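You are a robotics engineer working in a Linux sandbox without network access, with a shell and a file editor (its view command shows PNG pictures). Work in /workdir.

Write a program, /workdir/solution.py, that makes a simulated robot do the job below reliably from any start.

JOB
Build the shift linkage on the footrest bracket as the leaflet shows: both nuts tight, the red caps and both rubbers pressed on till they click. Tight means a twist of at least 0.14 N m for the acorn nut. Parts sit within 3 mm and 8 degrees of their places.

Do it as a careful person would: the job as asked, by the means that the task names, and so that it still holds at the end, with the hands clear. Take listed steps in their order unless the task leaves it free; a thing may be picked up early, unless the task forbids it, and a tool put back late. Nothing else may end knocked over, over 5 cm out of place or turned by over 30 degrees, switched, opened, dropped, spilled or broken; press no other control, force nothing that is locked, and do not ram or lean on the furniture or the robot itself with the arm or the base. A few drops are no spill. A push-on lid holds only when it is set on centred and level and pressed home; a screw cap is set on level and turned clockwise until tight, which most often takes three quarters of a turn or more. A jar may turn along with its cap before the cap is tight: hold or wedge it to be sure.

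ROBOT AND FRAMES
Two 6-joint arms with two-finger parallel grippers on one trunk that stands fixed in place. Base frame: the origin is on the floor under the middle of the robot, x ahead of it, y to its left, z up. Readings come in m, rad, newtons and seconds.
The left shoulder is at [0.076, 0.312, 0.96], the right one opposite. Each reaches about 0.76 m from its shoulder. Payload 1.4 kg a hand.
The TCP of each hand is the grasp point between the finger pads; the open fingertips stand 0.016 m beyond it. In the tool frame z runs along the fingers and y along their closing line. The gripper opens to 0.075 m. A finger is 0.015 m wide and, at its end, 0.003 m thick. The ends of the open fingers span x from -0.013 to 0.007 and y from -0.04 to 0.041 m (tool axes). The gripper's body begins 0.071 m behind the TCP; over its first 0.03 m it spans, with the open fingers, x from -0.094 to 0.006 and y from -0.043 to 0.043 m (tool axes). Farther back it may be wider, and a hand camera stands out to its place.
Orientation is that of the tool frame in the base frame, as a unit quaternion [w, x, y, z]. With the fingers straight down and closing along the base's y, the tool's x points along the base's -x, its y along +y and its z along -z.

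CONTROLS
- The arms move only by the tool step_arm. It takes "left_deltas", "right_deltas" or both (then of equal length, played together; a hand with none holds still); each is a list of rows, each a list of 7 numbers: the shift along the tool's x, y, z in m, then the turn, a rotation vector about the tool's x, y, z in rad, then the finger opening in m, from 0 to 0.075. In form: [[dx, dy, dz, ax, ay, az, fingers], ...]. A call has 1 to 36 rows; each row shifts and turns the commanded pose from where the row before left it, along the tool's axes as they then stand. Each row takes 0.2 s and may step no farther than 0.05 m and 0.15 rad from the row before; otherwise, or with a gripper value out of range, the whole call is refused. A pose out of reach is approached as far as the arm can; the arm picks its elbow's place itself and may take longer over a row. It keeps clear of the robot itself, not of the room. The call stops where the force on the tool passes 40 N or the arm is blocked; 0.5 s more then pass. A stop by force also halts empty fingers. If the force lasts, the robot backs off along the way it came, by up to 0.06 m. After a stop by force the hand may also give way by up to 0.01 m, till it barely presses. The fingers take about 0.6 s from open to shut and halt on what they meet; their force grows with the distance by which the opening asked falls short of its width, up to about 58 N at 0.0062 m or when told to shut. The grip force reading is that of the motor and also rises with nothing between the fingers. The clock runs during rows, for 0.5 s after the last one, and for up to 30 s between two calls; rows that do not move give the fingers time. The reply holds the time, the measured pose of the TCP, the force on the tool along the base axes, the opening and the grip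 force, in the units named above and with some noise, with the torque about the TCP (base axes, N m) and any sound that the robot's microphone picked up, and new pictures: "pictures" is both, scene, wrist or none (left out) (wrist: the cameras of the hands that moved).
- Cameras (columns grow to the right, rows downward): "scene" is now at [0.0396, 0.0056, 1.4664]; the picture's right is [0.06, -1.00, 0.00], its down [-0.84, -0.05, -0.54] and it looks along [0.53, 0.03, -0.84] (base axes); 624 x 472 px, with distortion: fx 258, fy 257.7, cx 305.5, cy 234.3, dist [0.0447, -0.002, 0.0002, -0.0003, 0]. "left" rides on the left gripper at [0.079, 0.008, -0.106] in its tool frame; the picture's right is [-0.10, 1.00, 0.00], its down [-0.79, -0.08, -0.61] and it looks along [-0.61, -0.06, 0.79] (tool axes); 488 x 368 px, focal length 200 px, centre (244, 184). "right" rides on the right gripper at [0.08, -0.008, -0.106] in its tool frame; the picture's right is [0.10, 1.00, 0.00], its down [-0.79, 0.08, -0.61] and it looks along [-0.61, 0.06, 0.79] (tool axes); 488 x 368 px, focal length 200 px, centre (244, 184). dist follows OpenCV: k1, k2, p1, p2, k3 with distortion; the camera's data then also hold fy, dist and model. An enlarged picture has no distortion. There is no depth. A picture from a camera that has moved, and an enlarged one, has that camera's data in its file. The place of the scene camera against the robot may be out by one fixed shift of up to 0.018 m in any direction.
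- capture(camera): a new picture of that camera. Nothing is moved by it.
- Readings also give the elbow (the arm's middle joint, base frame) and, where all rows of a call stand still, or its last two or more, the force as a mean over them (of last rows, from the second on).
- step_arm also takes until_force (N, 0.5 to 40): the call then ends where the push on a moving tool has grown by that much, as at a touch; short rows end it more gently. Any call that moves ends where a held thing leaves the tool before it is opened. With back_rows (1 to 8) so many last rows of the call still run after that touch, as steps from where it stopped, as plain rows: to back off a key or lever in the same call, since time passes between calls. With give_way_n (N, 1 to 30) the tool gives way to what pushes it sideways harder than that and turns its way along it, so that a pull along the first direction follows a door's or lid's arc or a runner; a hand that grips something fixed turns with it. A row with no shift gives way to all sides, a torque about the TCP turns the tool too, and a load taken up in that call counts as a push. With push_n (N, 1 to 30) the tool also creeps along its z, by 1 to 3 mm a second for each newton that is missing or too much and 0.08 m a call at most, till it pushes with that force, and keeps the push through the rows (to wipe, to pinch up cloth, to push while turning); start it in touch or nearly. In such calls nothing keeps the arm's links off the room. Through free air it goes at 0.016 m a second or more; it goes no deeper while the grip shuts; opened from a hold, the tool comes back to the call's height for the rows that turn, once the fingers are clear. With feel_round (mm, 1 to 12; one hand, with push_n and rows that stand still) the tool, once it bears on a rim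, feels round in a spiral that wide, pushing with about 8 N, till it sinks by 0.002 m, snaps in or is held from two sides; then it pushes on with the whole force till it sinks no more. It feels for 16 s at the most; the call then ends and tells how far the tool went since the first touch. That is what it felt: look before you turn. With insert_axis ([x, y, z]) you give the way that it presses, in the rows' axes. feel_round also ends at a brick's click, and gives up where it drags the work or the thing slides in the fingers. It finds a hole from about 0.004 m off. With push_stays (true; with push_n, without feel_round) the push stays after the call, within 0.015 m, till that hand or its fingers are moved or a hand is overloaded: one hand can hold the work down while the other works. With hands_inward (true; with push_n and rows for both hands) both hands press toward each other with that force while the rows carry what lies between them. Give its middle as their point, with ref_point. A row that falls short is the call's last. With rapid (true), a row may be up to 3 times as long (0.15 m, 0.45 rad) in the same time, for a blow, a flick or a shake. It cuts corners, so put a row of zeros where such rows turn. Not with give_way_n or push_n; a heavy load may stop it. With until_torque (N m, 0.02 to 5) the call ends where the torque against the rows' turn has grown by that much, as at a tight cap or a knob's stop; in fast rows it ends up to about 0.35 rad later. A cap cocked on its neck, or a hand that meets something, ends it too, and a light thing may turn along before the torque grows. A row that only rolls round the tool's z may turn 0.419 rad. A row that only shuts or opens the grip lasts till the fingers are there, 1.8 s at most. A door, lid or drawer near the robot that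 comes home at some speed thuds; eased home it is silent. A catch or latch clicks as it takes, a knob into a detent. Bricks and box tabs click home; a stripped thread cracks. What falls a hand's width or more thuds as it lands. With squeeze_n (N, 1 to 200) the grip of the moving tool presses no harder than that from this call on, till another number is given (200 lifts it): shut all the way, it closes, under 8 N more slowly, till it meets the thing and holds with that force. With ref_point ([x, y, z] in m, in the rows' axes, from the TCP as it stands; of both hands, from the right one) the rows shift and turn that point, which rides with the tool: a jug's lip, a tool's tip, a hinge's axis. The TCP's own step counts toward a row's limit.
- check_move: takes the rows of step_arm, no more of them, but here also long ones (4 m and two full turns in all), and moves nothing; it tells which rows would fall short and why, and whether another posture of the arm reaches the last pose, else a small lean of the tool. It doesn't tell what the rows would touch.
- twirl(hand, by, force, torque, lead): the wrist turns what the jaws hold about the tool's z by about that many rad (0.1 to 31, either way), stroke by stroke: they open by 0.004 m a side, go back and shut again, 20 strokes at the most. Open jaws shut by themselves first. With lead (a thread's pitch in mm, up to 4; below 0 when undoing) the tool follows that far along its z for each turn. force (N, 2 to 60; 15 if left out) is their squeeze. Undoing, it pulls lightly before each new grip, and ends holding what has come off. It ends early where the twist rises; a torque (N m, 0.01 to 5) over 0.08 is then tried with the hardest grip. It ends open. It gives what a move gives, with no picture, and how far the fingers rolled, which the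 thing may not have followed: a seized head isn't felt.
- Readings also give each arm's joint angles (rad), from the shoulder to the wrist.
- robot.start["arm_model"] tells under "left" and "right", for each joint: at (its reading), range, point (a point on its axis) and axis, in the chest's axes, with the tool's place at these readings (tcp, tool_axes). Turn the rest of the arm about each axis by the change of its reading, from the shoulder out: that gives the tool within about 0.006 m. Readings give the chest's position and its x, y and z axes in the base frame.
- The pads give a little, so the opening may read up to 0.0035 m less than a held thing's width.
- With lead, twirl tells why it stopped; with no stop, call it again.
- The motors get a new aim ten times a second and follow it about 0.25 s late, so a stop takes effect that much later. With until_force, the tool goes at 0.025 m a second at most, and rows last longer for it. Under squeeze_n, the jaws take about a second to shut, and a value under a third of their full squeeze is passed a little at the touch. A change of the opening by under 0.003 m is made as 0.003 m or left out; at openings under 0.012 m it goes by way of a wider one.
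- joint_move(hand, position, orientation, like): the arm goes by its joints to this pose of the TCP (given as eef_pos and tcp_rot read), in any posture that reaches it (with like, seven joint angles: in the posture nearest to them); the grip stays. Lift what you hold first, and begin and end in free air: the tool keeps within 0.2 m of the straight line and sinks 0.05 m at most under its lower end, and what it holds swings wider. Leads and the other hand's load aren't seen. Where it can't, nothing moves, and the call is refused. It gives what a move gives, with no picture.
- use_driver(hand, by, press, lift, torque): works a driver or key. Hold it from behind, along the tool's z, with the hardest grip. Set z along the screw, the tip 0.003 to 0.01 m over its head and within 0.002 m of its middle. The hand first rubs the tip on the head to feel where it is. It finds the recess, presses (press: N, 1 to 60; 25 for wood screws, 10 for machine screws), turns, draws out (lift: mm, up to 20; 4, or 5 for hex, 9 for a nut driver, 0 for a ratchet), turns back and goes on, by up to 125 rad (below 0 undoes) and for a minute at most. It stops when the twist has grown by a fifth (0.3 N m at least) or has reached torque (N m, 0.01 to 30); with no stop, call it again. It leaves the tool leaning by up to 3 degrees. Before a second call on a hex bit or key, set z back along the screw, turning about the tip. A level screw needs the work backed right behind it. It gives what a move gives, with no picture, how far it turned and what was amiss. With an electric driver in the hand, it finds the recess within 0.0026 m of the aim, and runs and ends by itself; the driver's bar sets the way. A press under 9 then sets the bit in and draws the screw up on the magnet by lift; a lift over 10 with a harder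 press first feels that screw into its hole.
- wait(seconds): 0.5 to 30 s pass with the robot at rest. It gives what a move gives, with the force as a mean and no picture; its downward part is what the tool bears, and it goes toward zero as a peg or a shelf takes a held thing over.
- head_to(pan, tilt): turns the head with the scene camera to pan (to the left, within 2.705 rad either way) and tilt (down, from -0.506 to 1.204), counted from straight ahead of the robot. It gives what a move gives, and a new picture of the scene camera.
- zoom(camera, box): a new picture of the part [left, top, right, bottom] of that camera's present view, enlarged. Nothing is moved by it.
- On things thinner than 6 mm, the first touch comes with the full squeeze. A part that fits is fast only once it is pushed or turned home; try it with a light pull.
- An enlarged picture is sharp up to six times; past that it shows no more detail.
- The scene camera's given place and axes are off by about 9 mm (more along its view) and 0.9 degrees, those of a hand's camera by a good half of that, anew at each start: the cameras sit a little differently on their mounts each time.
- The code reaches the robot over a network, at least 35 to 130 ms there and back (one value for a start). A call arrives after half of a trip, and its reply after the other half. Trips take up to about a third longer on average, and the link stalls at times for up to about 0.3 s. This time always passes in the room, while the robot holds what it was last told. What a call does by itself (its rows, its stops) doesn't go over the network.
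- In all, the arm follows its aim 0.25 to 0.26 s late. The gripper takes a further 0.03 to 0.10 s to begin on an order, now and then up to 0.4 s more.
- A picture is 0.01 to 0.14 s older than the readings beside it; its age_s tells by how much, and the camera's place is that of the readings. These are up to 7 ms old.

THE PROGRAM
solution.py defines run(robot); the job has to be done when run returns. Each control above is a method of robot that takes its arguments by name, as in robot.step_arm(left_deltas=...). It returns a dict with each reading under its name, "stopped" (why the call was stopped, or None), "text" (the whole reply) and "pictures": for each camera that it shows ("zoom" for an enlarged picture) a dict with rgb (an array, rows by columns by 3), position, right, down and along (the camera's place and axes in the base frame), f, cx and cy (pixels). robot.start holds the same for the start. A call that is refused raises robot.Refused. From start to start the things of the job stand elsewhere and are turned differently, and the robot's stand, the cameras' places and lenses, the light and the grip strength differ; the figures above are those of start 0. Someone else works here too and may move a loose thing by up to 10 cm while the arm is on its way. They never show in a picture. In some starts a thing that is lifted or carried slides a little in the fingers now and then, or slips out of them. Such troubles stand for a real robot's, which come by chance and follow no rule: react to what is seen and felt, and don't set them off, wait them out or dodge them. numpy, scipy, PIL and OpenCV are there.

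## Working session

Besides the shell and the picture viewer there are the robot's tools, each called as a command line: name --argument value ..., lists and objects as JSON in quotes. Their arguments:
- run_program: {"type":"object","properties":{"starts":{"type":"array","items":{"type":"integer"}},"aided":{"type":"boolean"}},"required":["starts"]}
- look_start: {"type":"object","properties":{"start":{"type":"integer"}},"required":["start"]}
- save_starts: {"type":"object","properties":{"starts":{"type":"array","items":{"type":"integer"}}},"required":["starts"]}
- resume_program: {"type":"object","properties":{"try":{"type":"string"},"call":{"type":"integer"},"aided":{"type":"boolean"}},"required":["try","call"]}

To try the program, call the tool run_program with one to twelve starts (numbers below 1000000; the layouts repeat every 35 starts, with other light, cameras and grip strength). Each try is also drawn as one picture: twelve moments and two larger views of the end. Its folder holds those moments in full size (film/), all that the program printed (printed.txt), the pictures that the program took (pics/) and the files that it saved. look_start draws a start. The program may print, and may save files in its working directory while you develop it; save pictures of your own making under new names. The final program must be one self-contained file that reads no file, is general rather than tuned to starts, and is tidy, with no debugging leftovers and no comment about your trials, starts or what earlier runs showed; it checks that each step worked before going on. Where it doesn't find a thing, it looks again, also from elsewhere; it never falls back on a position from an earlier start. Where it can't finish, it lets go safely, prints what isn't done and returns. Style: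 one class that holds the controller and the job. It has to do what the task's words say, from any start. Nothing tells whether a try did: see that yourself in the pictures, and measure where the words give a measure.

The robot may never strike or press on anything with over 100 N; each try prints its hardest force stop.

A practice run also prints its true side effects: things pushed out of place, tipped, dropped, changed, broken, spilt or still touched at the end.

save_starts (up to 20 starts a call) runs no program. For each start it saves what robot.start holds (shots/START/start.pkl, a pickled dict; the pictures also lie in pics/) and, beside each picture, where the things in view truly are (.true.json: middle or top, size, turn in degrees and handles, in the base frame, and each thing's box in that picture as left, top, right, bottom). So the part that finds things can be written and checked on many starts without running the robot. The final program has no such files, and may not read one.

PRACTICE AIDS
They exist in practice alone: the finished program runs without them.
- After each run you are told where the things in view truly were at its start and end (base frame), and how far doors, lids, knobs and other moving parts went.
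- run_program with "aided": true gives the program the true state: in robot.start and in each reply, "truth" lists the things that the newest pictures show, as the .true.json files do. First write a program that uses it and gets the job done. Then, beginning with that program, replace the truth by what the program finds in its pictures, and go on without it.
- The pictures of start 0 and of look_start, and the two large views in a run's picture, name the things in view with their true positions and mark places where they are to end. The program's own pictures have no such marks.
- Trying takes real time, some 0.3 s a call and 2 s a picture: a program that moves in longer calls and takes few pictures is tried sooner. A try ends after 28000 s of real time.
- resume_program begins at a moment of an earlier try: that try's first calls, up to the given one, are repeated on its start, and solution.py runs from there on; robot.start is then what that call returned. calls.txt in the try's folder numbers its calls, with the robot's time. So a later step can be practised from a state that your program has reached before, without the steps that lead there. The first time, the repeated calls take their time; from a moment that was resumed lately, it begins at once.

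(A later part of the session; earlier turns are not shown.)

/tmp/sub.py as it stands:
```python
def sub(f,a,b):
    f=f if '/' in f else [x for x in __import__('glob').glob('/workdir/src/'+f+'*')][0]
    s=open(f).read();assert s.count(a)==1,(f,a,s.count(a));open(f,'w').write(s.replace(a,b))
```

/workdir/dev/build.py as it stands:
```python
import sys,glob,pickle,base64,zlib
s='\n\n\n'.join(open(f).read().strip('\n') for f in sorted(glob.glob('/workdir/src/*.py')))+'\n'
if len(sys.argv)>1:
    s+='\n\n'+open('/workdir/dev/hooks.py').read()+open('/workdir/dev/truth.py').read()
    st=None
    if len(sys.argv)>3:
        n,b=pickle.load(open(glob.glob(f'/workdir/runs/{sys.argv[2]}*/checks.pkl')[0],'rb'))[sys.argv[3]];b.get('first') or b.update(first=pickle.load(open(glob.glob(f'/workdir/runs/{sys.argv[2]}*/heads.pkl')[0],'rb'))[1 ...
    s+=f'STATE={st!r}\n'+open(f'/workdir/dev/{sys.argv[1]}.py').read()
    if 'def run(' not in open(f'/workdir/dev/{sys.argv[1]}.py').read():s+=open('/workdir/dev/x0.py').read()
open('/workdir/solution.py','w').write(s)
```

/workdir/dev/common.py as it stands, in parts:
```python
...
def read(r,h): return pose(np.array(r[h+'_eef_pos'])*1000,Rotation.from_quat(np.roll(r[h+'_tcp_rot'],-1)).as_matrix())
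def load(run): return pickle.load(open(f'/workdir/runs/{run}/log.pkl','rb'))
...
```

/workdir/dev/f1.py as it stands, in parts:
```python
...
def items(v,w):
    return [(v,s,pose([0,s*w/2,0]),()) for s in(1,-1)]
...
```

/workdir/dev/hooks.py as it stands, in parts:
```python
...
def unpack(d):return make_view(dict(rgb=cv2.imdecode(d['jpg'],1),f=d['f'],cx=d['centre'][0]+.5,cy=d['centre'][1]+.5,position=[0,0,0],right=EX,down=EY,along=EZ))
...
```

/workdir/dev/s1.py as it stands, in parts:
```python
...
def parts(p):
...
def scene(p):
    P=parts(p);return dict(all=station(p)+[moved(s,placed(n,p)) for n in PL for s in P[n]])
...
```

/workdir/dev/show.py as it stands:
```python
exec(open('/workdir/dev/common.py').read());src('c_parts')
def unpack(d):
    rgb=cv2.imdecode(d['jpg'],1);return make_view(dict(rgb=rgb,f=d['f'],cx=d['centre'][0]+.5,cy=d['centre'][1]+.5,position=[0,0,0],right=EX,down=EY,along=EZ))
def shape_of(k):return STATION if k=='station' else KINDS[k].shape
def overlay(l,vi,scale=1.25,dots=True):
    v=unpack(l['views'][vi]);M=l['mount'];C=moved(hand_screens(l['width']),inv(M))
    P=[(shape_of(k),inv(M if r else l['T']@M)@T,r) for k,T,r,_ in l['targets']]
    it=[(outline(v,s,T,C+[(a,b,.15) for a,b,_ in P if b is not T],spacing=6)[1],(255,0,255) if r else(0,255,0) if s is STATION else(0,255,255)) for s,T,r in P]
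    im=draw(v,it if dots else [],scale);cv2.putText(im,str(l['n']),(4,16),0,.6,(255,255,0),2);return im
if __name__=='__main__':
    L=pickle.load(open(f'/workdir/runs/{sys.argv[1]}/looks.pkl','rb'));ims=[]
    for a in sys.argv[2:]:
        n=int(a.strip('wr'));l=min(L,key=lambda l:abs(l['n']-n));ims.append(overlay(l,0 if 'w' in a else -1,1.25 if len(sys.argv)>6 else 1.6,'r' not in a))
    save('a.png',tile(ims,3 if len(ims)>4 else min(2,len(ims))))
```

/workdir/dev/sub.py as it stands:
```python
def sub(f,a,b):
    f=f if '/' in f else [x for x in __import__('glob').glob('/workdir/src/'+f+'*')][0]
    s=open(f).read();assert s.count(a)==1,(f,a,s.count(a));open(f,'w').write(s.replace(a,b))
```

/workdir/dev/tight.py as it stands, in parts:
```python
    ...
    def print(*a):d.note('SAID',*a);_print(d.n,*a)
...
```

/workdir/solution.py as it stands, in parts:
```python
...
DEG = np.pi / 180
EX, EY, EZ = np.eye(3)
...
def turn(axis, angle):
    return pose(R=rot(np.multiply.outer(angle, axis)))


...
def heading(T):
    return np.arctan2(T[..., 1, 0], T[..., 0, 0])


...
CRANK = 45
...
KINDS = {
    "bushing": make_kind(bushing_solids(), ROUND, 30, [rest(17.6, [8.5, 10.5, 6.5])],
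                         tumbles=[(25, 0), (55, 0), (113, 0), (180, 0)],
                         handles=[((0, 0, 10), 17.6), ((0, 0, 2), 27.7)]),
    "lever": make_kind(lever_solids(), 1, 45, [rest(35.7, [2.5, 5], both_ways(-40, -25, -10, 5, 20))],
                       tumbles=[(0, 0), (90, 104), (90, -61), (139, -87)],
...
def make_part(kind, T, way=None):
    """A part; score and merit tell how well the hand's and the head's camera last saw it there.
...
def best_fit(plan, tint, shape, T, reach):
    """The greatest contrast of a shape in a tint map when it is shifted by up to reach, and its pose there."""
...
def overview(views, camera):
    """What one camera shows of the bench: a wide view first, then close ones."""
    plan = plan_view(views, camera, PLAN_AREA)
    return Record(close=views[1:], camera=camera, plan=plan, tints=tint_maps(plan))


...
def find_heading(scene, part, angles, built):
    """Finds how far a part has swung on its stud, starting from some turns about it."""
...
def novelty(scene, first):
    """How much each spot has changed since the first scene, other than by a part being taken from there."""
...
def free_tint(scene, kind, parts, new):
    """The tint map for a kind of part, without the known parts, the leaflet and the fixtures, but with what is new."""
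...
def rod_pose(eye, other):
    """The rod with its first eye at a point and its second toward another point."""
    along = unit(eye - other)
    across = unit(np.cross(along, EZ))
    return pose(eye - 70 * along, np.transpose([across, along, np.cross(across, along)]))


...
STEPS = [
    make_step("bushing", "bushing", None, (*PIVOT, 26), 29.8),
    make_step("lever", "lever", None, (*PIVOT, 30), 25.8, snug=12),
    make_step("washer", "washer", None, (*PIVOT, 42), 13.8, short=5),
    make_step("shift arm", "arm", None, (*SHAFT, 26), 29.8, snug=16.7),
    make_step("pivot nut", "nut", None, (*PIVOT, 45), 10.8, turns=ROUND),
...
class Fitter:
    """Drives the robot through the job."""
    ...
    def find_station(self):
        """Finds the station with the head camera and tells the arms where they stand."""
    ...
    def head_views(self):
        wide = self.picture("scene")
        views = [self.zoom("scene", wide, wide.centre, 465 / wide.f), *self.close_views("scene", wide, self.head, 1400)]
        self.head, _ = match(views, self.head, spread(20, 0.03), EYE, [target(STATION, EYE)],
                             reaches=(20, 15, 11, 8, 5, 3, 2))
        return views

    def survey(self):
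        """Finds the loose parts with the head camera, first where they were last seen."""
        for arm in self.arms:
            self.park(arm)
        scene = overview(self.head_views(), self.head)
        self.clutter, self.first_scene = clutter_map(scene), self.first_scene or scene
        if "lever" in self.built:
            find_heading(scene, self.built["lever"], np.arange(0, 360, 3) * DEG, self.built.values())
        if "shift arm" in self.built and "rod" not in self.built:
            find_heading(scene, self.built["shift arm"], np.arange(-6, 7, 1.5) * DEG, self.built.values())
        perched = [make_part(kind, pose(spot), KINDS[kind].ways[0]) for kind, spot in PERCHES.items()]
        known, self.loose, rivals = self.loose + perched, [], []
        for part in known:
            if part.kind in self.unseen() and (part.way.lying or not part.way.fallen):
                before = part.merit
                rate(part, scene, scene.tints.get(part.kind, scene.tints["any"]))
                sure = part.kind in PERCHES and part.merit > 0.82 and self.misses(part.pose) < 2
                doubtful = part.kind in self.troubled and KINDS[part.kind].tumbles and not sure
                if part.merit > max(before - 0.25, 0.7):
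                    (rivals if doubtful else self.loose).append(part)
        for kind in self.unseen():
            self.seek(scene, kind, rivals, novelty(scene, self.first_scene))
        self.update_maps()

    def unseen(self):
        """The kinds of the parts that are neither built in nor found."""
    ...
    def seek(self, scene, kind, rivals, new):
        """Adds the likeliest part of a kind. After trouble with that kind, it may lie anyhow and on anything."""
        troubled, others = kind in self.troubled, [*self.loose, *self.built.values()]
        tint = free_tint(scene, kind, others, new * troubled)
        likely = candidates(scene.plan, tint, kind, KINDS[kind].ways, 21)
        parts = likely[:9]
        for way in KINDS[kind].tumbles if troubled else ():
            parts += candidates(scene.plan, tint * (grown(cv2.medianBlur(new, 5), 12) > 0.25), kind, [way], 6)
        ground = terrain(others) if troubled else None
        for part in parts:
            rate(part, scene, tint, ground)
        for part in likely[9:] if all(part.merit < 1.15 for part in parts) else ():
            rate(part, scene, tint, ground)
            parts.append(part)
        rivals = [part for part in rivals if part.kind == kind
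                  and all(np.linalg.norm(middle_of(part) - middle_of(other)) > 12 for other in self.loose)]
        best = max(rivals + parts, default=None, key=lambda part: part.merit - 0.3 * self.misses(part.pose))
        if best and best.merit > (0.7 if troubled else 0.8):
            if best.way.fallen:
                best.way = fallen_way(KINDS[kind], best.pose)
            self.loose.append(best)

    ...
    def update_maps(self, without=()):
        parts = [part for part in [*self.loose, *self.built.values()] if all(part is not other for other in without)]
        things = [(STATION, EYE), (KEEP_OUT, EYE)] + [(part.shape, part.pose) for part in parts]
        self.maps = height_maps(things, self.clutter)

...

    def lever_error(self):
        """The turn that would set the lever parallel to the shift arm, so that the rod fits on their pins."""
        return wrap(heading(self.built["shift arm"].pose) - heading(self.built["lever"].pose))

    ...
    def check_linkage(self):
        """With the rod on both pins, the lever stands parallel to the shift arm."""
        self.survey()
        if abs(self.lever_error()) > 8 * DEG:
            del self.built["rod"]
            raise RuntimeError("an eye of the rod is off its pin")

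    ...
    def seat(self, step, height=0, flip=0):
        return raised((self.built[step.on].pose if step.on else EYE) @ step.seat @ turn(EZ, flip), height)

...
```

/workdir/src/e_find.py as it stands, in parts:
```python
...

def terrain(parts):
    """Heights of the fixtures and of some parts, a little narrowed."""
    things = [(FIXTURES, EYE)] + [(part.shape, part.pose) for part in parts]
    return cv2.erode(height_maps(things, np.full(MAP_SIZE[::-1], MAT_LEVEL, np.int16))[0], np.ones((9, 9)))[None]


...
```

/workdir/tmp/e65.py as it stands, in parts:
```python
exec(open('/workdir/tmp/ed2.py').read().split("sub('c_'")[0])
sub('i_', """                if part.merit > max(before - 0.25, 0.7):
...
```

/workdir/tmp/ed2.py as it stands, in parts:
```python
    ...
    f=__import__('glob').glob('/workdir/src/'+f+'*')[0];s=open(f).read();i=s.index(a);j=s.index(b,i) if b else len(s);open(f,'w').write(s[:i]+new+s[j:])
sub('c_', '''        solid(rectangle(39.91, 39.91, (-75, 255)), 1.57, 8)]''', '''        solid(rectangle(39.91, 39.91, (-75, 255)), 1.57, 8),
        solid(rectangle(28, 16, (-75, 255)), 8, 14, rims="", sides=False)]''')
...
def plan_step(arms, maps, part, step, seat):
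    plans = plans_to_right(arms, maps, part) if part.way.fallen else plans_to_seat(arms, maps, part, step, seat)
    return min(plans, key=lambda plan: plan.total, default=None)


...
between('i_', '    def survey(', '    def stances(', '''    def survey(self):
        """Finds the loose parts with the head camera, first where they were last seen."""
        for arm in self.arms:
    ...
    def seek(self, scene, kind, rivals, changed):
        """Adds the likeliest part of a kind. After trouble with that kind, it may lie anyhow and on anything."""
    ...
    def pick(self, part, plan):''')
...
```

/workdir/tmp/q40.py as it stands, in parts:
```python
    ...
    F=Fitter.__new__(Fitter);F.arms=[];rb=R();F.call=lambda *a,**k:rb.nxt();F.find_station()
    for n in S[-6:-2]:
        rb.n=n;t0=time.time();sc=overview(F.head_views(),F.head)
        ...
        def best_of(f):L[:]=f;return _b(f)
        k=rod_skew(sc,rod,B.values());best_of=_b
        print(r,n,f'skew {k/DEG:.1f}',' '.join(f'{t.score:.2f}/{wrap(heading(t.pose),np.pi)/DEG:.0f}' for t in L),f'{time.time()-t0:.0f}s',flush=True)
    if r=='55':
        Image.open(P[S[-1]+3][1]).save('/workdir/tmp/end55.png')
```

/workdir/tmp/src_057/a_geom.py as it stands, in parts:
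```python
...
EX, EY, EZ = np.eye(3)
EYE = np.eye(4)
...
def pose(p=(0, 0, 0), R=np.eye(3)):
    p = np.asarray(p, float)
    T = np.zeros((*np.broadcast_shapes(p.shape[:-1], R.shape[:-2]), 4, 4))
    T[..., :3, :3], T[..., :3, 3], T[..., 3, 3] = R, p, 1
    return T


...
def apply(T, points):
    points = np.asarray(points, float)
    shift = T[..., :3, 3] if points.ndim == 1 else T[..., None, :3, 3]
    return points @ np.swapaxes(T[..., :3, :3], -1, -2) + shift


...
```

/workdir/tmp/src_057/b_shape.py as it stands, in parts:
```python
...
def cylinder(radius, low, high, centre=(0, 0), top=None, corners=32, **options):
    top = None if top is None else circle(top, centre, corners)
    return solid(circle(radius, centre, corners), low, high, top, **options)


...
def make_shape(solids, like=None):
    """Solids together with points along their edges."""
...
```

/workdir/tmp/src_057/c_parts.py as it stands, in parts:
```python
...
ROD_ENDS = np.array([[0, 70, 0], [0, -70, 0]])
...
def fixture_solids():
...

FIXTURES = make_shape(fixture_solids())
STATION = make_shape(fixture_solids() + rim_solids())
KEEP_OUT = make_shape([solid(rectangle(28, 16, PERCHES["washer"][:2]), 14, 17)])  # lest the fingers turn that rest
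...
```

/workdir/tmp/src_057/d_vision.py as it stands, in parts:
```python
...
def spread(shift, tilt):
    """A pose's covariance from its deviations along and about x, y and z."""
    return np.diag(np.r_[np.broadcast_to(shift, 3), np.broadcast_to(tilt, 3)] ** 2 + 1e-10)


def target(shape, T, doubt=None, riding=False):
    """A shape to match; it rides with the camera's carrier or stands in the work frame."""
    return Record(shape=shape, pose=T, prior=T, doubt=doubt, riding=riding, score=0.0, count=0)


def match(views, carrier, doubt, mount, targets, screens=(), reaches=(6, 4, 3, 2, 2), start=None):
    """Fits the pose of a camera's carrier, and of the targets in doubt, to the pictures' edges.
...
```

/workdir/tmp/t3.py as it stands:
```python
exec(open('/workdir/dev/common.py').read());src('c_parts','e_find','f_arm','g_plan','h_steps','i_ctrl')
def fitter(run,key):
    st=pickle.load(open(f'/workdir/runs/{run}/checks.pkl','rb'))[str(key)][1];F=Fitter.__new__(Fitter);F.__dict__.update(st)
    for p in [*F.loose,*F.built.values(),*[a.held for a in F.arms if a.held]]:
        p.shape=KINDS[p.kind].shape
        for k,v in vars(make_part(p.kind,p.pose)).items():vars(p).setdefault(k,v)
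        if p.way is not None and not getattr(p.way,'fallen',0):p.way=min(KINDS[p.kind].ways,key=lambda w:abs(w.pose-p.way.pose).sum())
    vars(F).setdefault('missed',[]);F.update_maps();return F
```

View /workdir/tmp/end55.png

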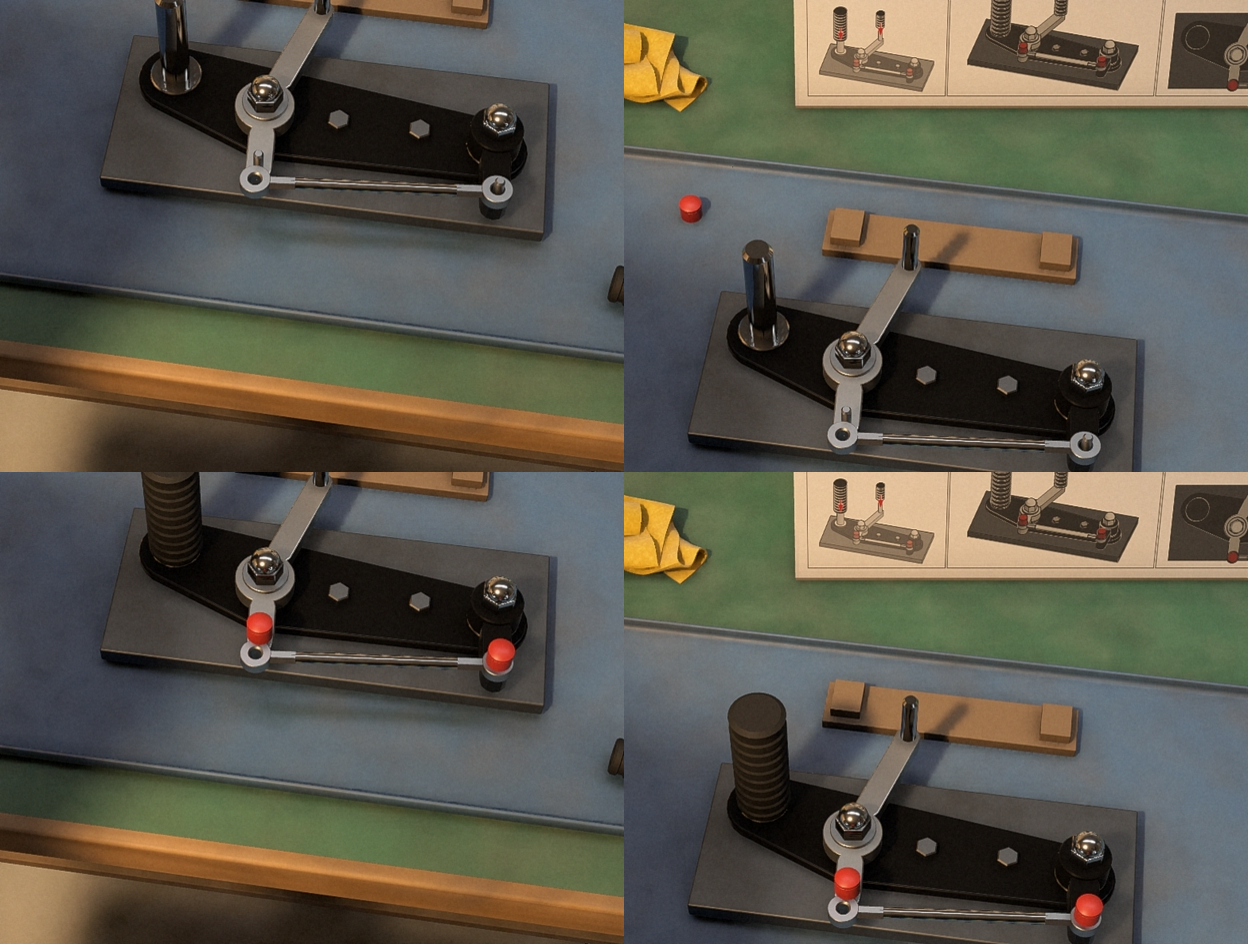

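```bash
cd /workdir; grep -n "def rod_solids" -A10 src/c_parts.py; grep -n '"rod":' -A3 src/c_parts.py | head -12; grep -n "^def make_shape" -A32 src/b_shape.py; grep -n "^def target" -A6 src/*.py; grep -n "^def match" -A48 src/d_vision.py; grep -n "^def ring\|^def tube\|^def solid" -A4 src/b_shape.py
```

```text
69:def rod_solids():
70-    ends = ROD_ENDS[:, :2]
71-    return [*[cylinder(8.9, 0, 8, end) for end in ends], *[cylinder(3.4, 0, 8, end, bore=True) for end in ends],
72-            *[solid(rectangle(7.0, 16, (0, y)), 0.9, 7.1) for y in (54, -54)],
73-            cylinder(3.2, -46, 46, corners=16, at=pose([0, 0, 4]) @ turn(EX, np.pi / 2), rims="")]
74-
75-
76-def cap_solids():
77-    return [cylinder(7.5, 0, 11.7), *dome((7.5, 3.8, 0.7), (11.7, 13.7, 14)), cylinder(3.2, 0, 9, rims="l", bore=True)]
78-
79-
9:PERCHES = {"rod": (120, -10, 16), "washer": (-75, 255, 14)}
10-
11-
12-def casting_outline(inset):
--
255:    "rod": make_kind(rod_solids(), 2, 45,
256-                     [eye_in_view(rest(6.2, [-2, 0.5], [-90], [(0, y) for y in (0, 9, -9, 18, -18, 34, -34)],
257-                                       leans=(-10, 0, 10, 20, 30), rolls=ROD_ROLLS))],
258-                     tumbles=[(0, 0)]),
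65:def make_shape(solids, like=None):
66-    """Solids together with points along their edges."""
67-    edges = np.vstack([s.edges for s in solids])
68-    owner = np.concatenate([np.full(len(s.edges), k) for k, s in enumerate(solids)])
69-    counts = np.maximum(1, np.linalg.norm(edges[:, 3:6] - edges[:, :3], axis=1).round()).astype(int)
70-    index = np.repeat(np.arange(len(edges)), counts)
71-    share = np.concatenate([(np.arange(n) + 0.5) / n for n in counts])
72-    if like is not None:
73-        index, share = like.index, like.share
74-    edges, owner = edges[index], owner[index]
75-    points = edges[:, :3] + (edges[:, 3:6] - edges[:, :3]) * share[:, None]
76-    keep = np.ones(len(points), bool)
77-    for k, s in enumerate(solids):
78-        if not s.bore and like is None:
79-            depth = points @ s.faces.T - s.offsets
80-            buried = (depth < 0.05).all(1) & ((depth > -0.3).sum(1) <= 1)
81-            keep &= ~(buried & (owner != k) & ~np.array([o.bore for o in solids])[owner])
82-    edges = edges[keep]
83-    return Record(solids=[s for s in solids if not s.bore], points=points[keep], index=index[keep], share=share[keep],
84-                  along=unit(edges[:, 3:6] - edges[:, :3]), normals=(edges[:, 6:9], edges[:, 9:12]),
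85-                  smooth=edges[:, 12] > 0)
86-
87-
88-def squashed(shape, direction, factor):
89-    stretch = np.eye(3) + (factor - 1) * np.outer(direction, direction)
90-    back = np.linalg.inv(stretch)
91-    solids = [Record(**{**vars(s), "faces": s.faces @ back}) for s in shape.solids]
92-    return Record(**{**vars(shape), "solids": solids, "points": shape.points @ stretch,
93-                     "normals": [normals @ back for normals in shape.normals]})
94-
95-
96-def hidden(shape, eye, points, slack=0.15):
97-    """Which points the shape covers, seen from eye; a negative slack widens the shape."""
src/d_vision.py:93:def target(shape, T, doubt=None, riding=False):
src/d_vision.py-94-    """A shape to match; it rides with the camera's carrier or stands in the work frame."""
src/d_vision.py-95-    return Record(shape=shape, pose=T, prior=T, doubt=doubt, riding=riding, score=0.0, count=0)
src/d_vision.py-96-
src/d_vision.py-97-
src/d_vision.py-98-def match(views, carrier, doubt, mount, targets, screens=(), reaches=(6, 4, 3, 2, 2), start=None):
src/d_vision.py-99-    """Fits the pose of a camera's carrier, and of the targets in doubt, to the pictures' edges.
98:def match(views, carrier, doubt, mount, targets, screens=(), reaches=(6, 4, 3, 2, 2), start=None):
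99-    """Fits the pose of a camera's carrier, and of the targets in doubt, to the pictures' edges.
100-
101-    Screens ride with the carrier and only cover things. Returns the carrier's pose and the
102-    information that the pictures hold about it; targets get their pose and score.
103-    """
104-    T = carrier if start is None else start
105-    loose = [t for t in targets if t.doubt is not None]
106-    slots = {id(t): slice(6 * k + 6, 6 * k + 12) for k, t in enumerate(loose)}
107-    priors = np.zeros((6 * len(loose) + 6,) * 2)
108-    for k, covariance in enumerate([doubt] + [t.doubt for t in loose]):
109-        priors[6 * k:6 * k + 6, 6 * k:6 * k + 6] = np.linalg.inv(covariance)
110-
111-    def seen_from(t):
112-        return inv(mount if t.riding else T @ mount)
113-
114-    for reach in reaches:
115-        found = []
116-        for t in targets:
117-            others = moved(screens, inv(mount))
118-            others += [(o.shape, seen_from(o) @ o.pose, 0.15) for o in targets if o is not t]
119-            for view in views:
120-                index, pixels, normals = outline(view, t.shape, seen_from(t) @ t.pose, others)
121-                if len(index):
122-                    shift, weight = find_edges(view, pixels, normals, reach)
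123-                    found.append((t, view, index, pixels + shift[:, None] * normals, normals, weight))
124-        for _ in range(3):
125-            H = priors.copy()
126-            b = priors @ np.concatenate([gap(T, carrier)] + [gap(t.pose, t.prior) for t in loose])
127-            for t in targets:
128-                t.score = t.count = 0
129-            for t, view, index, edges, normals, weight in found:
130-                V, points = seen_from(t), apply(t.pose, t.shape.points[index])
131-                P = apply(V, points)
132-                miss = ((edges - project(view, P)) * normals).sum(1)
133-                scale = view.f / P[:, 2]
134-                slope = np.c_[normals, -(normals * P[:, :2]).sum(1) / P[:, 2]] * scale[:, None] @ V[:3, :3]
135-                J = np.zeros((len(index), len(b)))
136-                if not t.riding:
137-                    J[:, :6] = -np.c_[slope, np.cross(points - T[:3, 3], slope)]
138-                if t.doubt is not None:
139-                    J[:, slots[id(t)]] = np.c_[slope, np.cross(points - t.pose[:3, 3], slope)]
140-                trust = weight / (1 + (miss / (0.3 * reach)) ** 2) ** 2 / (0.4 + 0.04 * scale ** 2)
141-                H += J.T @ (J * trust[:, None])
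142-                b += J.T @ (trust * miss)
143-                t.score += (weight * (abs(miss) < 0.8 + 0.1 * scale)).sum()
144-                t.count += len(index)
145-            step = np.linalg.solve(H, b)
146-            T = nudged(T, step[:6])
15:def solid(outline, low, high, top=None, at=EYE, rims="lh", bore=False, sides=True):
16-    """A convex outline drawn up from low to high. rims names the ends that show as edges."""
17-    count = len(outline)
18-    A = np.c_[outline, np.full(count, low)]
19-    B = np.c_[outline if top is None else top, np.full(count, high)]
```

```bash
cd /workdir; rm -rf src; cp -r tmp/src_057 src; cat > tmp/e66.py <<'EOF'
exec(open('/workdir/tmp/ed2.py').read().split("sub('c_'")[0])
sub('c_', '''FIXTURES = make_shape(fixture_solids())
''', '''ROD_EYE = make_shape([cylinder(8.9, 0, 8), cylinder(3.4, 0, 8, bore=True)])
FIXTURES = make_shape(fixture_solids())
''')
sub('e_', '''def terrain(parts):
''', '''def beside_pin(scene, spot):
    """Whether an eye of the rod shows better beside the pin at a spot than round it."""
    fits = [target(ROD_EYE, pose(spot + shift * EX), spread((1.5, 1.5, 0.5), 0.001)) for shift in (0, -13, 13)]
    for fit in fits:
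        match(scene.close, scene.camera, spread(0, 0), EYE, [fit], (), (6, 4, 3, 2))
    return best_of(fits).score > fits[0].score + 0.1


def terrain(parts):
''')
EOF
python3 tmp/e66.py; python3 - <<'EOF'
s=open('/workdir/tmp/q40.py').read()
a=s.index("        k=rod_skew");b=s.index("    if r=='55'")
s=s[:a]+"""        o=''
        for e in apply(rod.pose,ROD_ENDS):o+=f" {beside_pin(sc,e)} "+' '.join(f'{t.score:.2f}' for t in L)
        best_of=_b;print(r,n,o,flush=True)
"""
s=s.replace("S[-6:-2]","(S[-9:-3] if r=='55' else S[-6:-3])")
open('/workdir/tmp/q41.py','w').write(s)
EOF
ulimit -v 1800000; export OMP_NUM_THREADS=1; timeout -s KILL 60 python3 tmp/q41.py 55 92 58 > tmp/o1 2>&1 & timeout -s KILL 60 python3 tmp/q41.py 59 62 98 > tmp/o2 2>&1; wait; cat tmp/o1 tmp/o2
```

```text
55 1046  False 0.34 0.29 0.14 False 0.43 0.21 0.19
55 1258  False 0.36 0.27 0.23 False 0.45 0.19 0.24
55 1398  False 0.38 0.24 0.20 False 0.41 0.20 0.29
55 1544  False 0.37 0.30 0.23 False 0.45 0.31 0.21
55 1763  False 0.68 0.34 0.25 True 0.37 0.73 0.26
55 1771  False 0.67 0.33 0.23 True 0.41 0.75 0.26
92 1130  False 0.72 0.35 0.30 False 0.63 0.25 0.26
92 1138  False 0.72 0.35 0.28 False 0.62 0.28 0.24
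92 1270  False 0.71 0.38 0.31 False 0.35 0.24 0.32
58 1147  False 0.75 0.29 0.29 False 0.61 0.30 0.21
58 1378  False 0.74 0.36 0.34 False 0.53 0.29 0.36
58 1492  False 0.53 0.25 0.25 False 0.48 0.26 0.35
59 1051  False 0.70 0.28 0.31 False 0.55 0.20 0.36
59 1085  False 0.72 0.26 0.29 False 0.47 0.22 0.29
59 1191  False 0.54 0.22 0.26 False 0.54 0.22 0.38
62 931  False 0.77 0.22 0.33 False 0.60 0.26 0.19
62 939  False 0.75 0.30 0.28 False 0.57 0.22 0.20
62 1041  False 0.79 0.30 0.30 False 0.29 0.29 0.23
98 991  False 0.81 0.23 0.31 False 0.60 0.28 0.22
98 999  False 0.83 0.27 0.31 False 0.55 0.27 0.20
98 1080  False 0.77 0.23 0.32 False 0.28 0.30 0.28
```

```bash
cd /workdir; cat > tmp/e67.py <<'EOF'
exec(open('/workdir/tmp/ed2.py').read().split("sub('c_'")[0])
sub('i_', '''            self.seek(scene, kind, rivals, novelty(scene, self.first_scene))
        self.update_maps()
''', '''            self.seek(scene, kind, rivals, novelty(scene, self.first_scene))
        self.update_maps()
        return scene
''')
sub('i_', '''first where they were last seen."""''', '''first where they were last seen; returns the scene."""''')
sub('i_', '''        """With the rod on both pins, the lever stands parallel to the shift arm."""
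        self.survey()
        if abs(self.lever_error()) > 8 * DEG:
''', '''        """With the rod on both pins, its eyes show round them and the lever stands parallel to the shift arm."""
        scene = self.survey()
        pins = [np.r_[apply(self.built[name].pose, [-CRANK, 0, 0])[:2], 42] for name in ("lever", "shift arm")]
        if abs(self.lever_error()) > 8 * DEG or any(beside_pin(scene, pin) for pin in pins):
''')
sub('e_', 'best_of(fits).score > fits[0].score + 0.1\n', 'best_of(fits).score > fits[0].score + 0.15\n')
EOF
python3 tmp/e67.py; python3 dev/build.py; awk 'length>120' solution.py; python3 -m py_compile solution.py; diff tmp/solution_057.py solution.py
cat > tmp/q42.py <<'EOF'
import sys,glob,json,time,numpy as np
from PIL import Image
exec(open('/workdir/solution.py').read())
def pic(f):
    d=json.load(open(f[:-3]+'json'));d['rgb']=np.array(Image.open(f).convert('RGB'));return d
for a in sys.argv[1:]:
    r,n=a.split(':');n=int(n);P={}
    for f in glob.glob(f'/workdir/runs/057_start{r}/pics/*.png'):
        k,c=f.split('/')[-1][:-4].split('_')[:2]
        if c in('scene','zoom'):P[int(k)]=(c,f)
    class R:
        n=min(k for k in P if k>0)
        def nxt(s):c,f=P[s.n];s.n+=1;return {'pictures':{c:pic(f)}}
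    F=Fitter.__new__(Fitter);F.arms=[];F.missed=[];F.loose=[];F.troubled=set();rb=R();F.call=lambda *a,**k:rb.nxt();F.find_station()
    F.first_scene=overview(F.head_views(),F.head)
    F.built={s.name:make_part(s.kind,s.seat) for s in STEPS[:6]}
    rb.n=n;sc=overview(F.head_views(),F.head);find_heading(sc,F.built['shift arm'],np.arange(-6,7,1.5)*DEG,F.built.values())
    pin=lambda p:np.r_[apply(p.pose,[-CRANK,0,0])[:2],42]
    F.built['rod']=make_part('rod',rod_pose(pin(F.built['shift arm']),pin(F.built['lever'])));rb.n=n
    try:F.check_linkage();print(r,'accepted',flush=True)
    except RuntimeError as e:
        print(r,e,flush=True);F.troubled.add('rod');rb.n=n+8;F.survey()
        print([(round(float(p.merit),2),p.pose[:3,3].round(1),round(heading(p.pose)/DEG,1),p.way.fallen) for p in F.loose if p.kind=='rod'],flush=True)
EOF
cat > tmp/q43.py <<'EOF'
__name__='x';exec(open('/workdir/dev/ff.py').read())
for f in sorted(glob.glob('/workdir/runs/056*/heads.pkl')):
    H=[h for h in pickle.load(open(f,'rb')) if 'rod' in h['built']]
    if not H:continue
    h=H[0];sc=overview([unpack(v) for v in h['views']],h['head']);B={n:make_part(k,T) for n,(k,T) in h['built'].items()}
    find_heading(sc,B['lever'],np.arange(0,360,3)*DEG,B.values())
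    print(f[14:25],[bool(beside_pin(sc,np.r_[apply(B[n].pose,[-CRANK,0,0])[:2],42])) for n in('lever','shift arm')],flush=True)
EOF
ulimit -v 1800000; export OMP_NUM_THREADS=1; timeout -s KILL 110 python3 tmp/q42.py 55:1763 92:1130 58:1147 > tmp/o1 2>&1 & (timeout -s KILL 50 python3 tmp/q43.py; timeout -s KILL 70 python3 tmp/q42.py 59:1051 62:931 98:991) > tmp/o2 2>&1; wait; cat tmp/o1 tmp/o2
```

```text
376a377
> ROD_EYE = make_shape([cylinder(8.9, 0, 8), cylinder(3.4, 0, 8, bore=True)])
1054a1056,1063
> def beside_pin(scene, spot):
>     """Whether an eye of the rod shows better beside the pin at a spot than round it."""
>     fits = [target(ROD_EYE, pose(spot + shift * EX), spread((1.5, 1.5, 0.5), 0.001)) for shift in (0, -13, 13)]
>     for fit in fits:
>         match(scene.close, scene.camera, spread(0, 0), EYE, [fit], (), (6, 4, 3, 2))
>     return best_of(fits).score > fits[0].score + 0.15
> 
> 
1664c1673
<         """Finds the loose parts with the head camera, first where they were last seen."""
---
>         """Finds the loose parts with the head camera, first where they were last seen; returns the scene."""
1685a1695
>         return scene
2107,2109c2117,2120
<         """With the rod on both pins, the lever stands parallel to the shift arm."""
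<         self.survey()
<         if abs(self.lever_error()) > 8 * DEG:
---
>         """With the rod on both pins, its eyes show round them and the lever stands parallel to the shift arm."""
>         scene = self.survey()
>         pins = [np.r_[apply(self.built[name].pose, [-CRANK, 0, 0])[:2], 42] for name in ("lever", "shift arm")]
>         if abs(self.lever_error()) > 8 * DEG or any(beside_pin(scene, pin) for pin in pins):
55 an eye of the rod is off its pin
[]
92 accepted
58 accepted
056_start30 [False, False]
056_start31 [False, False]
056_start32 [False, False]
056_start33 [False, False]
056_start34 [False, False]
056_start56 [False, False]
056_start60 [False, False]
056_start61 [False, False]
056_start63 [False, False]
59 accepted
62 accepted
98 accepted
```

```bash
cd /workdir; cp solution.py tmp/solution_058.py; python3 - <<'EOF'
s=open('/workdir/tmp/q42.py').read()
s=s.replace("F.troubled.add('rod');rb.n=n+8;F.survey()","""F.troubled.add('rod');rb.n=n+8;_r=rate
        def rate(p,*a):
            b=p.pose[:3,3].round();_r(p,*a)
            if p.kind=='rod':print(b,round(float(p.merit),2),p.pose[:3,3].round(1),round(heading(p.pose)/DEG,1),p.way.fallen)
        sc=F.survey();t=free_tint(sc,'rod',[*F.loose,*F.built.values()],novelty(sc,F.first_scene))
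        T=rod_pose(pin(F.built['shift arm']),pin(F.built['lever'])-13*EX);p=make_part('rod',T,KINDS['rod'].ways[0]);print('known');rate(p,sc,sc.tints['any'])
        p=make_part('rod',T,KINDS['rod'].ways[0]);rate(p,sc,t,terrain(F.built.values()));print(best_fit(sc.plan,t,p.shape,T,2)[0])""")
open('/workdir/tmp/q44.py','w').write(s)
EOF
ulimit -v 1800000; export OMP_NUM_THREADS=1; timeout -s KILL 60 python3 tmp/q44.py 55:1763; grep -n "^def make_part" -A5 src/*.py; grep -n "def approach" -A32 src/i_ctrl.py; grep -n "^def plan_step" -A32 src/g_plan.py
```

```text
55 an eye of the rod is off its pin
[120. -10.  16.] 0.17 [131.4 -12.6  16.1] -0.1 False
[33. 15.  0.] 0.3 [-0.1  9.7 41.9] 66.5 False
[35. 14.  0.] 0.29 [ 0.2  9.8 41.8] 66.6 False
[57. 10.  0.] 0.43 [ 7.2 15.5 56.3] 86.2 False
[129.  -9.   0.] 0.48 [123.2  -3.5  15.9] -0.2 False
[131.  -8.   0.] 0.38 [123.3   1.   15.9] 179.7 False
[ 2. 21.  0.] 0.19 [-28.1  25.7  42.7] 89.1 False
[-30. -44.   0.] 0.63 [-54.9 -44.2  42. ] 4.8 False
[-32. -26.   0.] 0.64 [-53.7 -32.   42. ] 3.1 False
[89. -1.  0.] 0.27 [41.7  6.4 61.9] 58.5 False
[33. 15.  0.] -0.66 [-1.5 20.8 50.7] -103.3 True
[33. 15.  0.] -0.34 [ 2.7 17.9 41. ] 73.4 True
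[ 2. 21.  0.] 0.15 [-15.4  26.7  42.1] 76.4 True
[129.  -9.   0.] 0.46 [119.2  -4.7  20.6] 2.7 True
[131.  -8.   0.] -0.61 [122.7   0.5  16.6] 179.4 True
[ 2. 21.  0.] 0.23 [-24.6  24.   44.3] -23.9 True
[130.  -9.   0.] 0.48 [123.2  -3.4  15.9] -0.1 False
[33. 20.  0.] 0.47 [ 4.5 20.3 42. ] 76.0 False
[88. -0.  0.] 0.25 [42.3  3.4 62.3] 58.4 False
[89.  2.  0.] 0.28 [47.2  7.6 63.5] 63.1 False
[185. 224.  -4.] 0.32 [174.1 226.9   6.9] 62.2 False
[183. 220.  -4.] 0.39 [170.6 213.4   6.8] 71.5 False
[183. 221.  -4.] 0.37 [169.1 213.6   7.2] 72.1 False
[-34. -10.   0.] 0.38 [-50.2 -16.4  42. ] 3.2 False
[-33. -10.   0.] 0.39 [-50.5 -16.7  42.1] -0.6 False
[-17.  23.   0.] 0.23 [-55.1  25.4  44.1] 93.9 False
known
[-57. -31.  42.] 0.48 [-56.3 -32.1  42.2] -174.8 False
[-57. -31.  42.] 0.78 [-56.3 -32.1  42.2] -174.8 False
0.25012075901031494
[]
src/c_parts.py:273:def make_part(kind, T, way=None):
src/c_parts.py-274-    """A part; score and merit tell how well the hand's and the head's camera last saw it there.
src/c_parts.py-275-
src/c_parts.py-276-    Its lead is the point that goes onto a stud, and landing is where that point last came to rest over its seat.
src/c_parts.py-277-    """
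src/c_parts.py-278-    return Record(kind=kind, shape=KINDS[kind].shape, pose=T, surveyed=T, way=way,
340:    def approach(self, arm, part, grip):
341-        """Brings the open fingers round a loose part, and sees to it that it is still there."""
342-        part.surveyed, part.score = part.pose, 0.0
343-        self.travel(arm, drawn_back(part.pose @ grip, 45))
344-        self.look(arm, part)
345-        if part.way.lying and part.score > 0.3:
346-            self.check_direction(arm, part)
347-        found = part.score > 0.3
348-        for distance, tolerance in ((30, (3, 5, 0.02)), (10, (2, 3, 0.015)), (0, (1.6, 1, 0.012))):
349-            self.guide(arm, lambda: drawn_back(part.pose @ grip, distance), tolerance, part)
350-            found = part.score > (0.15 if found else 0.3)
351-            if distance and not found or (abs(gap(part.surveyed, part.pose)) > np.repeat((15, 0.3), 3)).any():
352-                if self.misses(part.surveyed):
353-                    shun(part.way, grip)
354-                self.give_up(part, part.surveyed)
355-                self.back_off(arm, 45 - distance)
356-                raise RuntimeError(f"the {part.kind} is not where it was seen")
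357-            if np.linalg.norm(gap(true_pose(arm), drawn_back(part.pose @ grip, distance))[:3]) > 12:
358-                shun(part.way, grip)
359-                self.back_off(arm, 45 - distance)
360-                raise RuntimeError(f"the hand does not get to the {part.kind}")
361-
362-    def misses(self, T):
363-        """How often a hand has come for a part at this pose in vain."""
364-        return sum(np.linalg.norm(gap(T, other)[:3]) < 10 and T[:3, 2] @ other[:3, 2] > 0.7 for other in self.missed)
365-
366-    def forget(self, part):
367-        self.loose = [other for other in self.loose if other is not part]
368-
369-    def give_up(self, part, T):
370-        """Forgets a part that could not be taken at T, so that it is searched for afresh."""
371-        self.forget(part)
372-        self.missed.append(T)
176:def plan_step(arms, maps, part, step, seat):
177-    plans = plans_to_right(arms, maps, part) if part.way.fallen else plans_to_seat(arms, maps, part, step, seat)
178-    return min(plans, key=lambda plan: plan.total, default=None)
179-
180-
181-def shun(way, grip):
182-    """Makes a grip that has failed, and those like it, a later choice."""
183-    tips = apply(way.pose @ way.grips, 16 * EZ)[:, 2] - apply(way.pose @ grip, 16 * EZ)[2]
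184-    way.costs = way.costs + (np.linalg.norm(gap(way.grips, grip)[:, 3:], axis=1) < 0.2) + 0.7 * (abs(tips) < 1.3)
185-
186-
187-def drawn_back(T, distance):
188-    """A tool pose moved upward at right angles to the fingers' closing line."""
189-    return pose(distance * unit(EZ - T[2, 1] * T[:3, 1])) @ T
190-
191-
192-def aligned(T, goal, free):
193-    """The goal for a part at T; a free part keeps its own turn about its axis."""
194-    if not free:
195-        return goal
196-    normal = np.cross(T[:3, 2], goal[:3, 2])
197-    return pose(goal[:3, 3], rot(unit(normal) * np.arctan2(np.linalg.norm(normal), T[:3, 2] @ goal[:3, 2])) @ T[:3, :3])
198-
199-
200-def rod_pose(eye, other):
201-    """The rod with its first eye at a point and its second toward another point."""
202-    along = unit(eye - other)
203-    across = unit(np.cross(along, EZ))
204-    return pose(eye - 70 * along, np.transpose([across, along, np.cross(across, along)]))
205-
206-
207-def plan_press(arms, maps, top, rise):
208-    """An arm, and its tool's pose with the shut fingertips on a point."""
```

```bash
cd /workdir; cat > tmp/e68.py <<'EOF'
exec(open('/workdir/tmp/ed2.py').read().split("sub('c_'")[0])
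sub('i_', '''        pins = [np.r_[apply(self.built[name].pose, [-CRANK, 0, 0])[:2], 42] for name in ("lever", "shift arm")]
        if abs(self.lever_error()) > 8 * DEG or any(beside_pin(scene, pin) for pin in pins):
''', '''        if abs(self.lever_error()) > 8 * DEG or any(beside_pin(scene, pin) for pin in self.pins()):
''')
sub('i_', '''    def lever_error(self):
''', '''    def pins(self):
        """Where the rod's eyes belong, on the lever and on the shift arm."""
        return np.array([[*apply(self.built[name].pose, [-CRANK, 0, 0])[:2], 42] for name in ("lever", "shift arm")])

    def lever_error(self):
''')
sub('i_', '''        ground = terrain(others) if troubled else None
''', '''        for shifts in ((-13, 0), (13, 0), (0, -13), (0, 13)) if troubled and kind == "rod" else ():
            parts.append(make_part(kind, rod_pose(*self.pins() + np.outer(shifts, EX)), KINDS[kind].ways[0]))
        ground = terrain(others) if troubled else None
''')
EOF
python3 tmp/e68.py; python3 dev/build.py; awk 'length>120' solution.py; python3 -m py_compile solution.py; diff tmp/solution_058.py solution.py
cat > tmp/q45.py <<'EOF'
__name__='x';exec(open('/workdir/dev/ff.py').read());exec(open('/workdir/tmp/t3.py').read().split('\n',1)[1])
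C=pickle.load(open('/workdir/runs/056_start56/checks.pkl','rb'));key=[k for k in C if 'rod' in str(k)][0];del C
F=fitter('056_start56',key);step=[s for s in STEPS if s.name=='rod'][0];F.loose=[p for p in F.loose if p.kind!='rod']
F.built['lever'].pose=STEPS[1].seat@turn(EZ,heading(F.built['shift arm'].pose)-heading(STEPS[1].seat))
p=make_part('rod',rod_pose(*F.pins()+np.outer((-13,0),EX)),KINDS['rod'].ways[0]);F.loose.append(p);F.update_maps(without=[p])
pl=plan_step(F.arms,F.maps,p,step,F.seat(step));print(key,'plan',pl and (pl.total,pl.arm.hand,pl.way is None,pl.pick[:3,3].round()))
EOF
ulimit -v 1800000; export OMP_NUM_THREADS=1; timeout -s KILL 100 python3 tmp/q42.py 55:1763 92:1130 58:1147 > tmp/o1 2>&1 & (timeout -s KILL 50 python3 tmp/q45.py; timeout -s KILL 60 python3 tmp/q42.py 59:1051 62:931 98:991) > tmp/o2 2>&1; wait; cat tmp/o1 tmp/o2
```

```text
1711a1712,1713
>         for shifts in ((-13, 0), (13, 0), (0, -13), (0, 13)) if troubled and kind == "rod" else ():
>             parts.append(make_part(kind, rod_pose(*self.pins() + np.outer(shifts, EX)), KINDS[kind].ways[0]))
2053a2056,2059
>     def pins(self):
>         """Where the rod's eyes belong, on the lever and on the shift arm."""
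>         return np.array([[*apply(self.built[name].pose, [-CRANK, 0, 0])[:2], 42] for name in ("lever", "shift arm")])
> 
2119,2120c2125
<         pins = [np.r_[apply(self.built[name].pose, [-CRANK, 0, 0])[:2], 42] for name in ("lever", "shift arm")]
<         if abs(self.lever_error()) > 8 * DEG or any(beside_pin(scene, pin) for pin in pins):
---
>         if abs(self.lever_error()) > 8 * DEG or any(beside_pin(scene, pin) for pin in self.pins()):
55 an eye of the rod is off its pin
[(0.75, array([-56.4, -32.3,  41.8]), np.float64(5.5), False)]
92 accepted
58 accepted
rod plan (np.float64(0.0), 'left', True, array([-56., -30.,  56.]))
59 accepted
62 accepted
98 accepted
```

```bash
cd /workdir; python3 -c "import solution; print(solution.run)"; grep -c "^class " solution.py; grep -n "open(\|pickle\|STATE" solution.py; awk 'length>120' solution.py; for s in 57 60 61 63; do echo "== $s"; grep -E "^[a-z' ]+: [a-z]|Not done|is built" runs/056_start$s/printed.txt | cut -c1-110 | uniq | head -8; done
```

```text
<function run at 0x7f9b27604d60>
1
== 57
1397 Not done: rod, lever's cap, shift arm's cap, peg rubber, toe rubber
== 60
1506 The shift linkage is built.
== 61
1522 The shift linkage is built.
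== 63
```

```bash
cd /workdir; for s in 57 60 61 63; do echo "== $s"; grep -E "^[0-9]+ (bushing|lever|washer|shift arm|pivot nut|shaft nut|rod|lever's cap|shift arm's cap|peg rubber|toe rubber): " runs/056_start$s/printed.txt | cut -d' ' -f2- | cut -c1-100 | uniq -c | head -10; done
```

```text
== 57
      1 pivot nut: the nut is not where it was seen
      3 shaft nut: the nut is not where it was seen
      3 shaft nut: no grip brings the nut to its place
      1 shaft nut: the nut is not where it was seen
      1 rod: no grip brings the rod to its place
      1 rod: the rod is not where it was seen
      1 rod: the fingers did not shut on the rod
      7 rod: the rod is not where it was seen
      1 rod: no grip brings the rod to its place
      3 rod: the rod is not where it was seen
== 60
== 61
== 63
```

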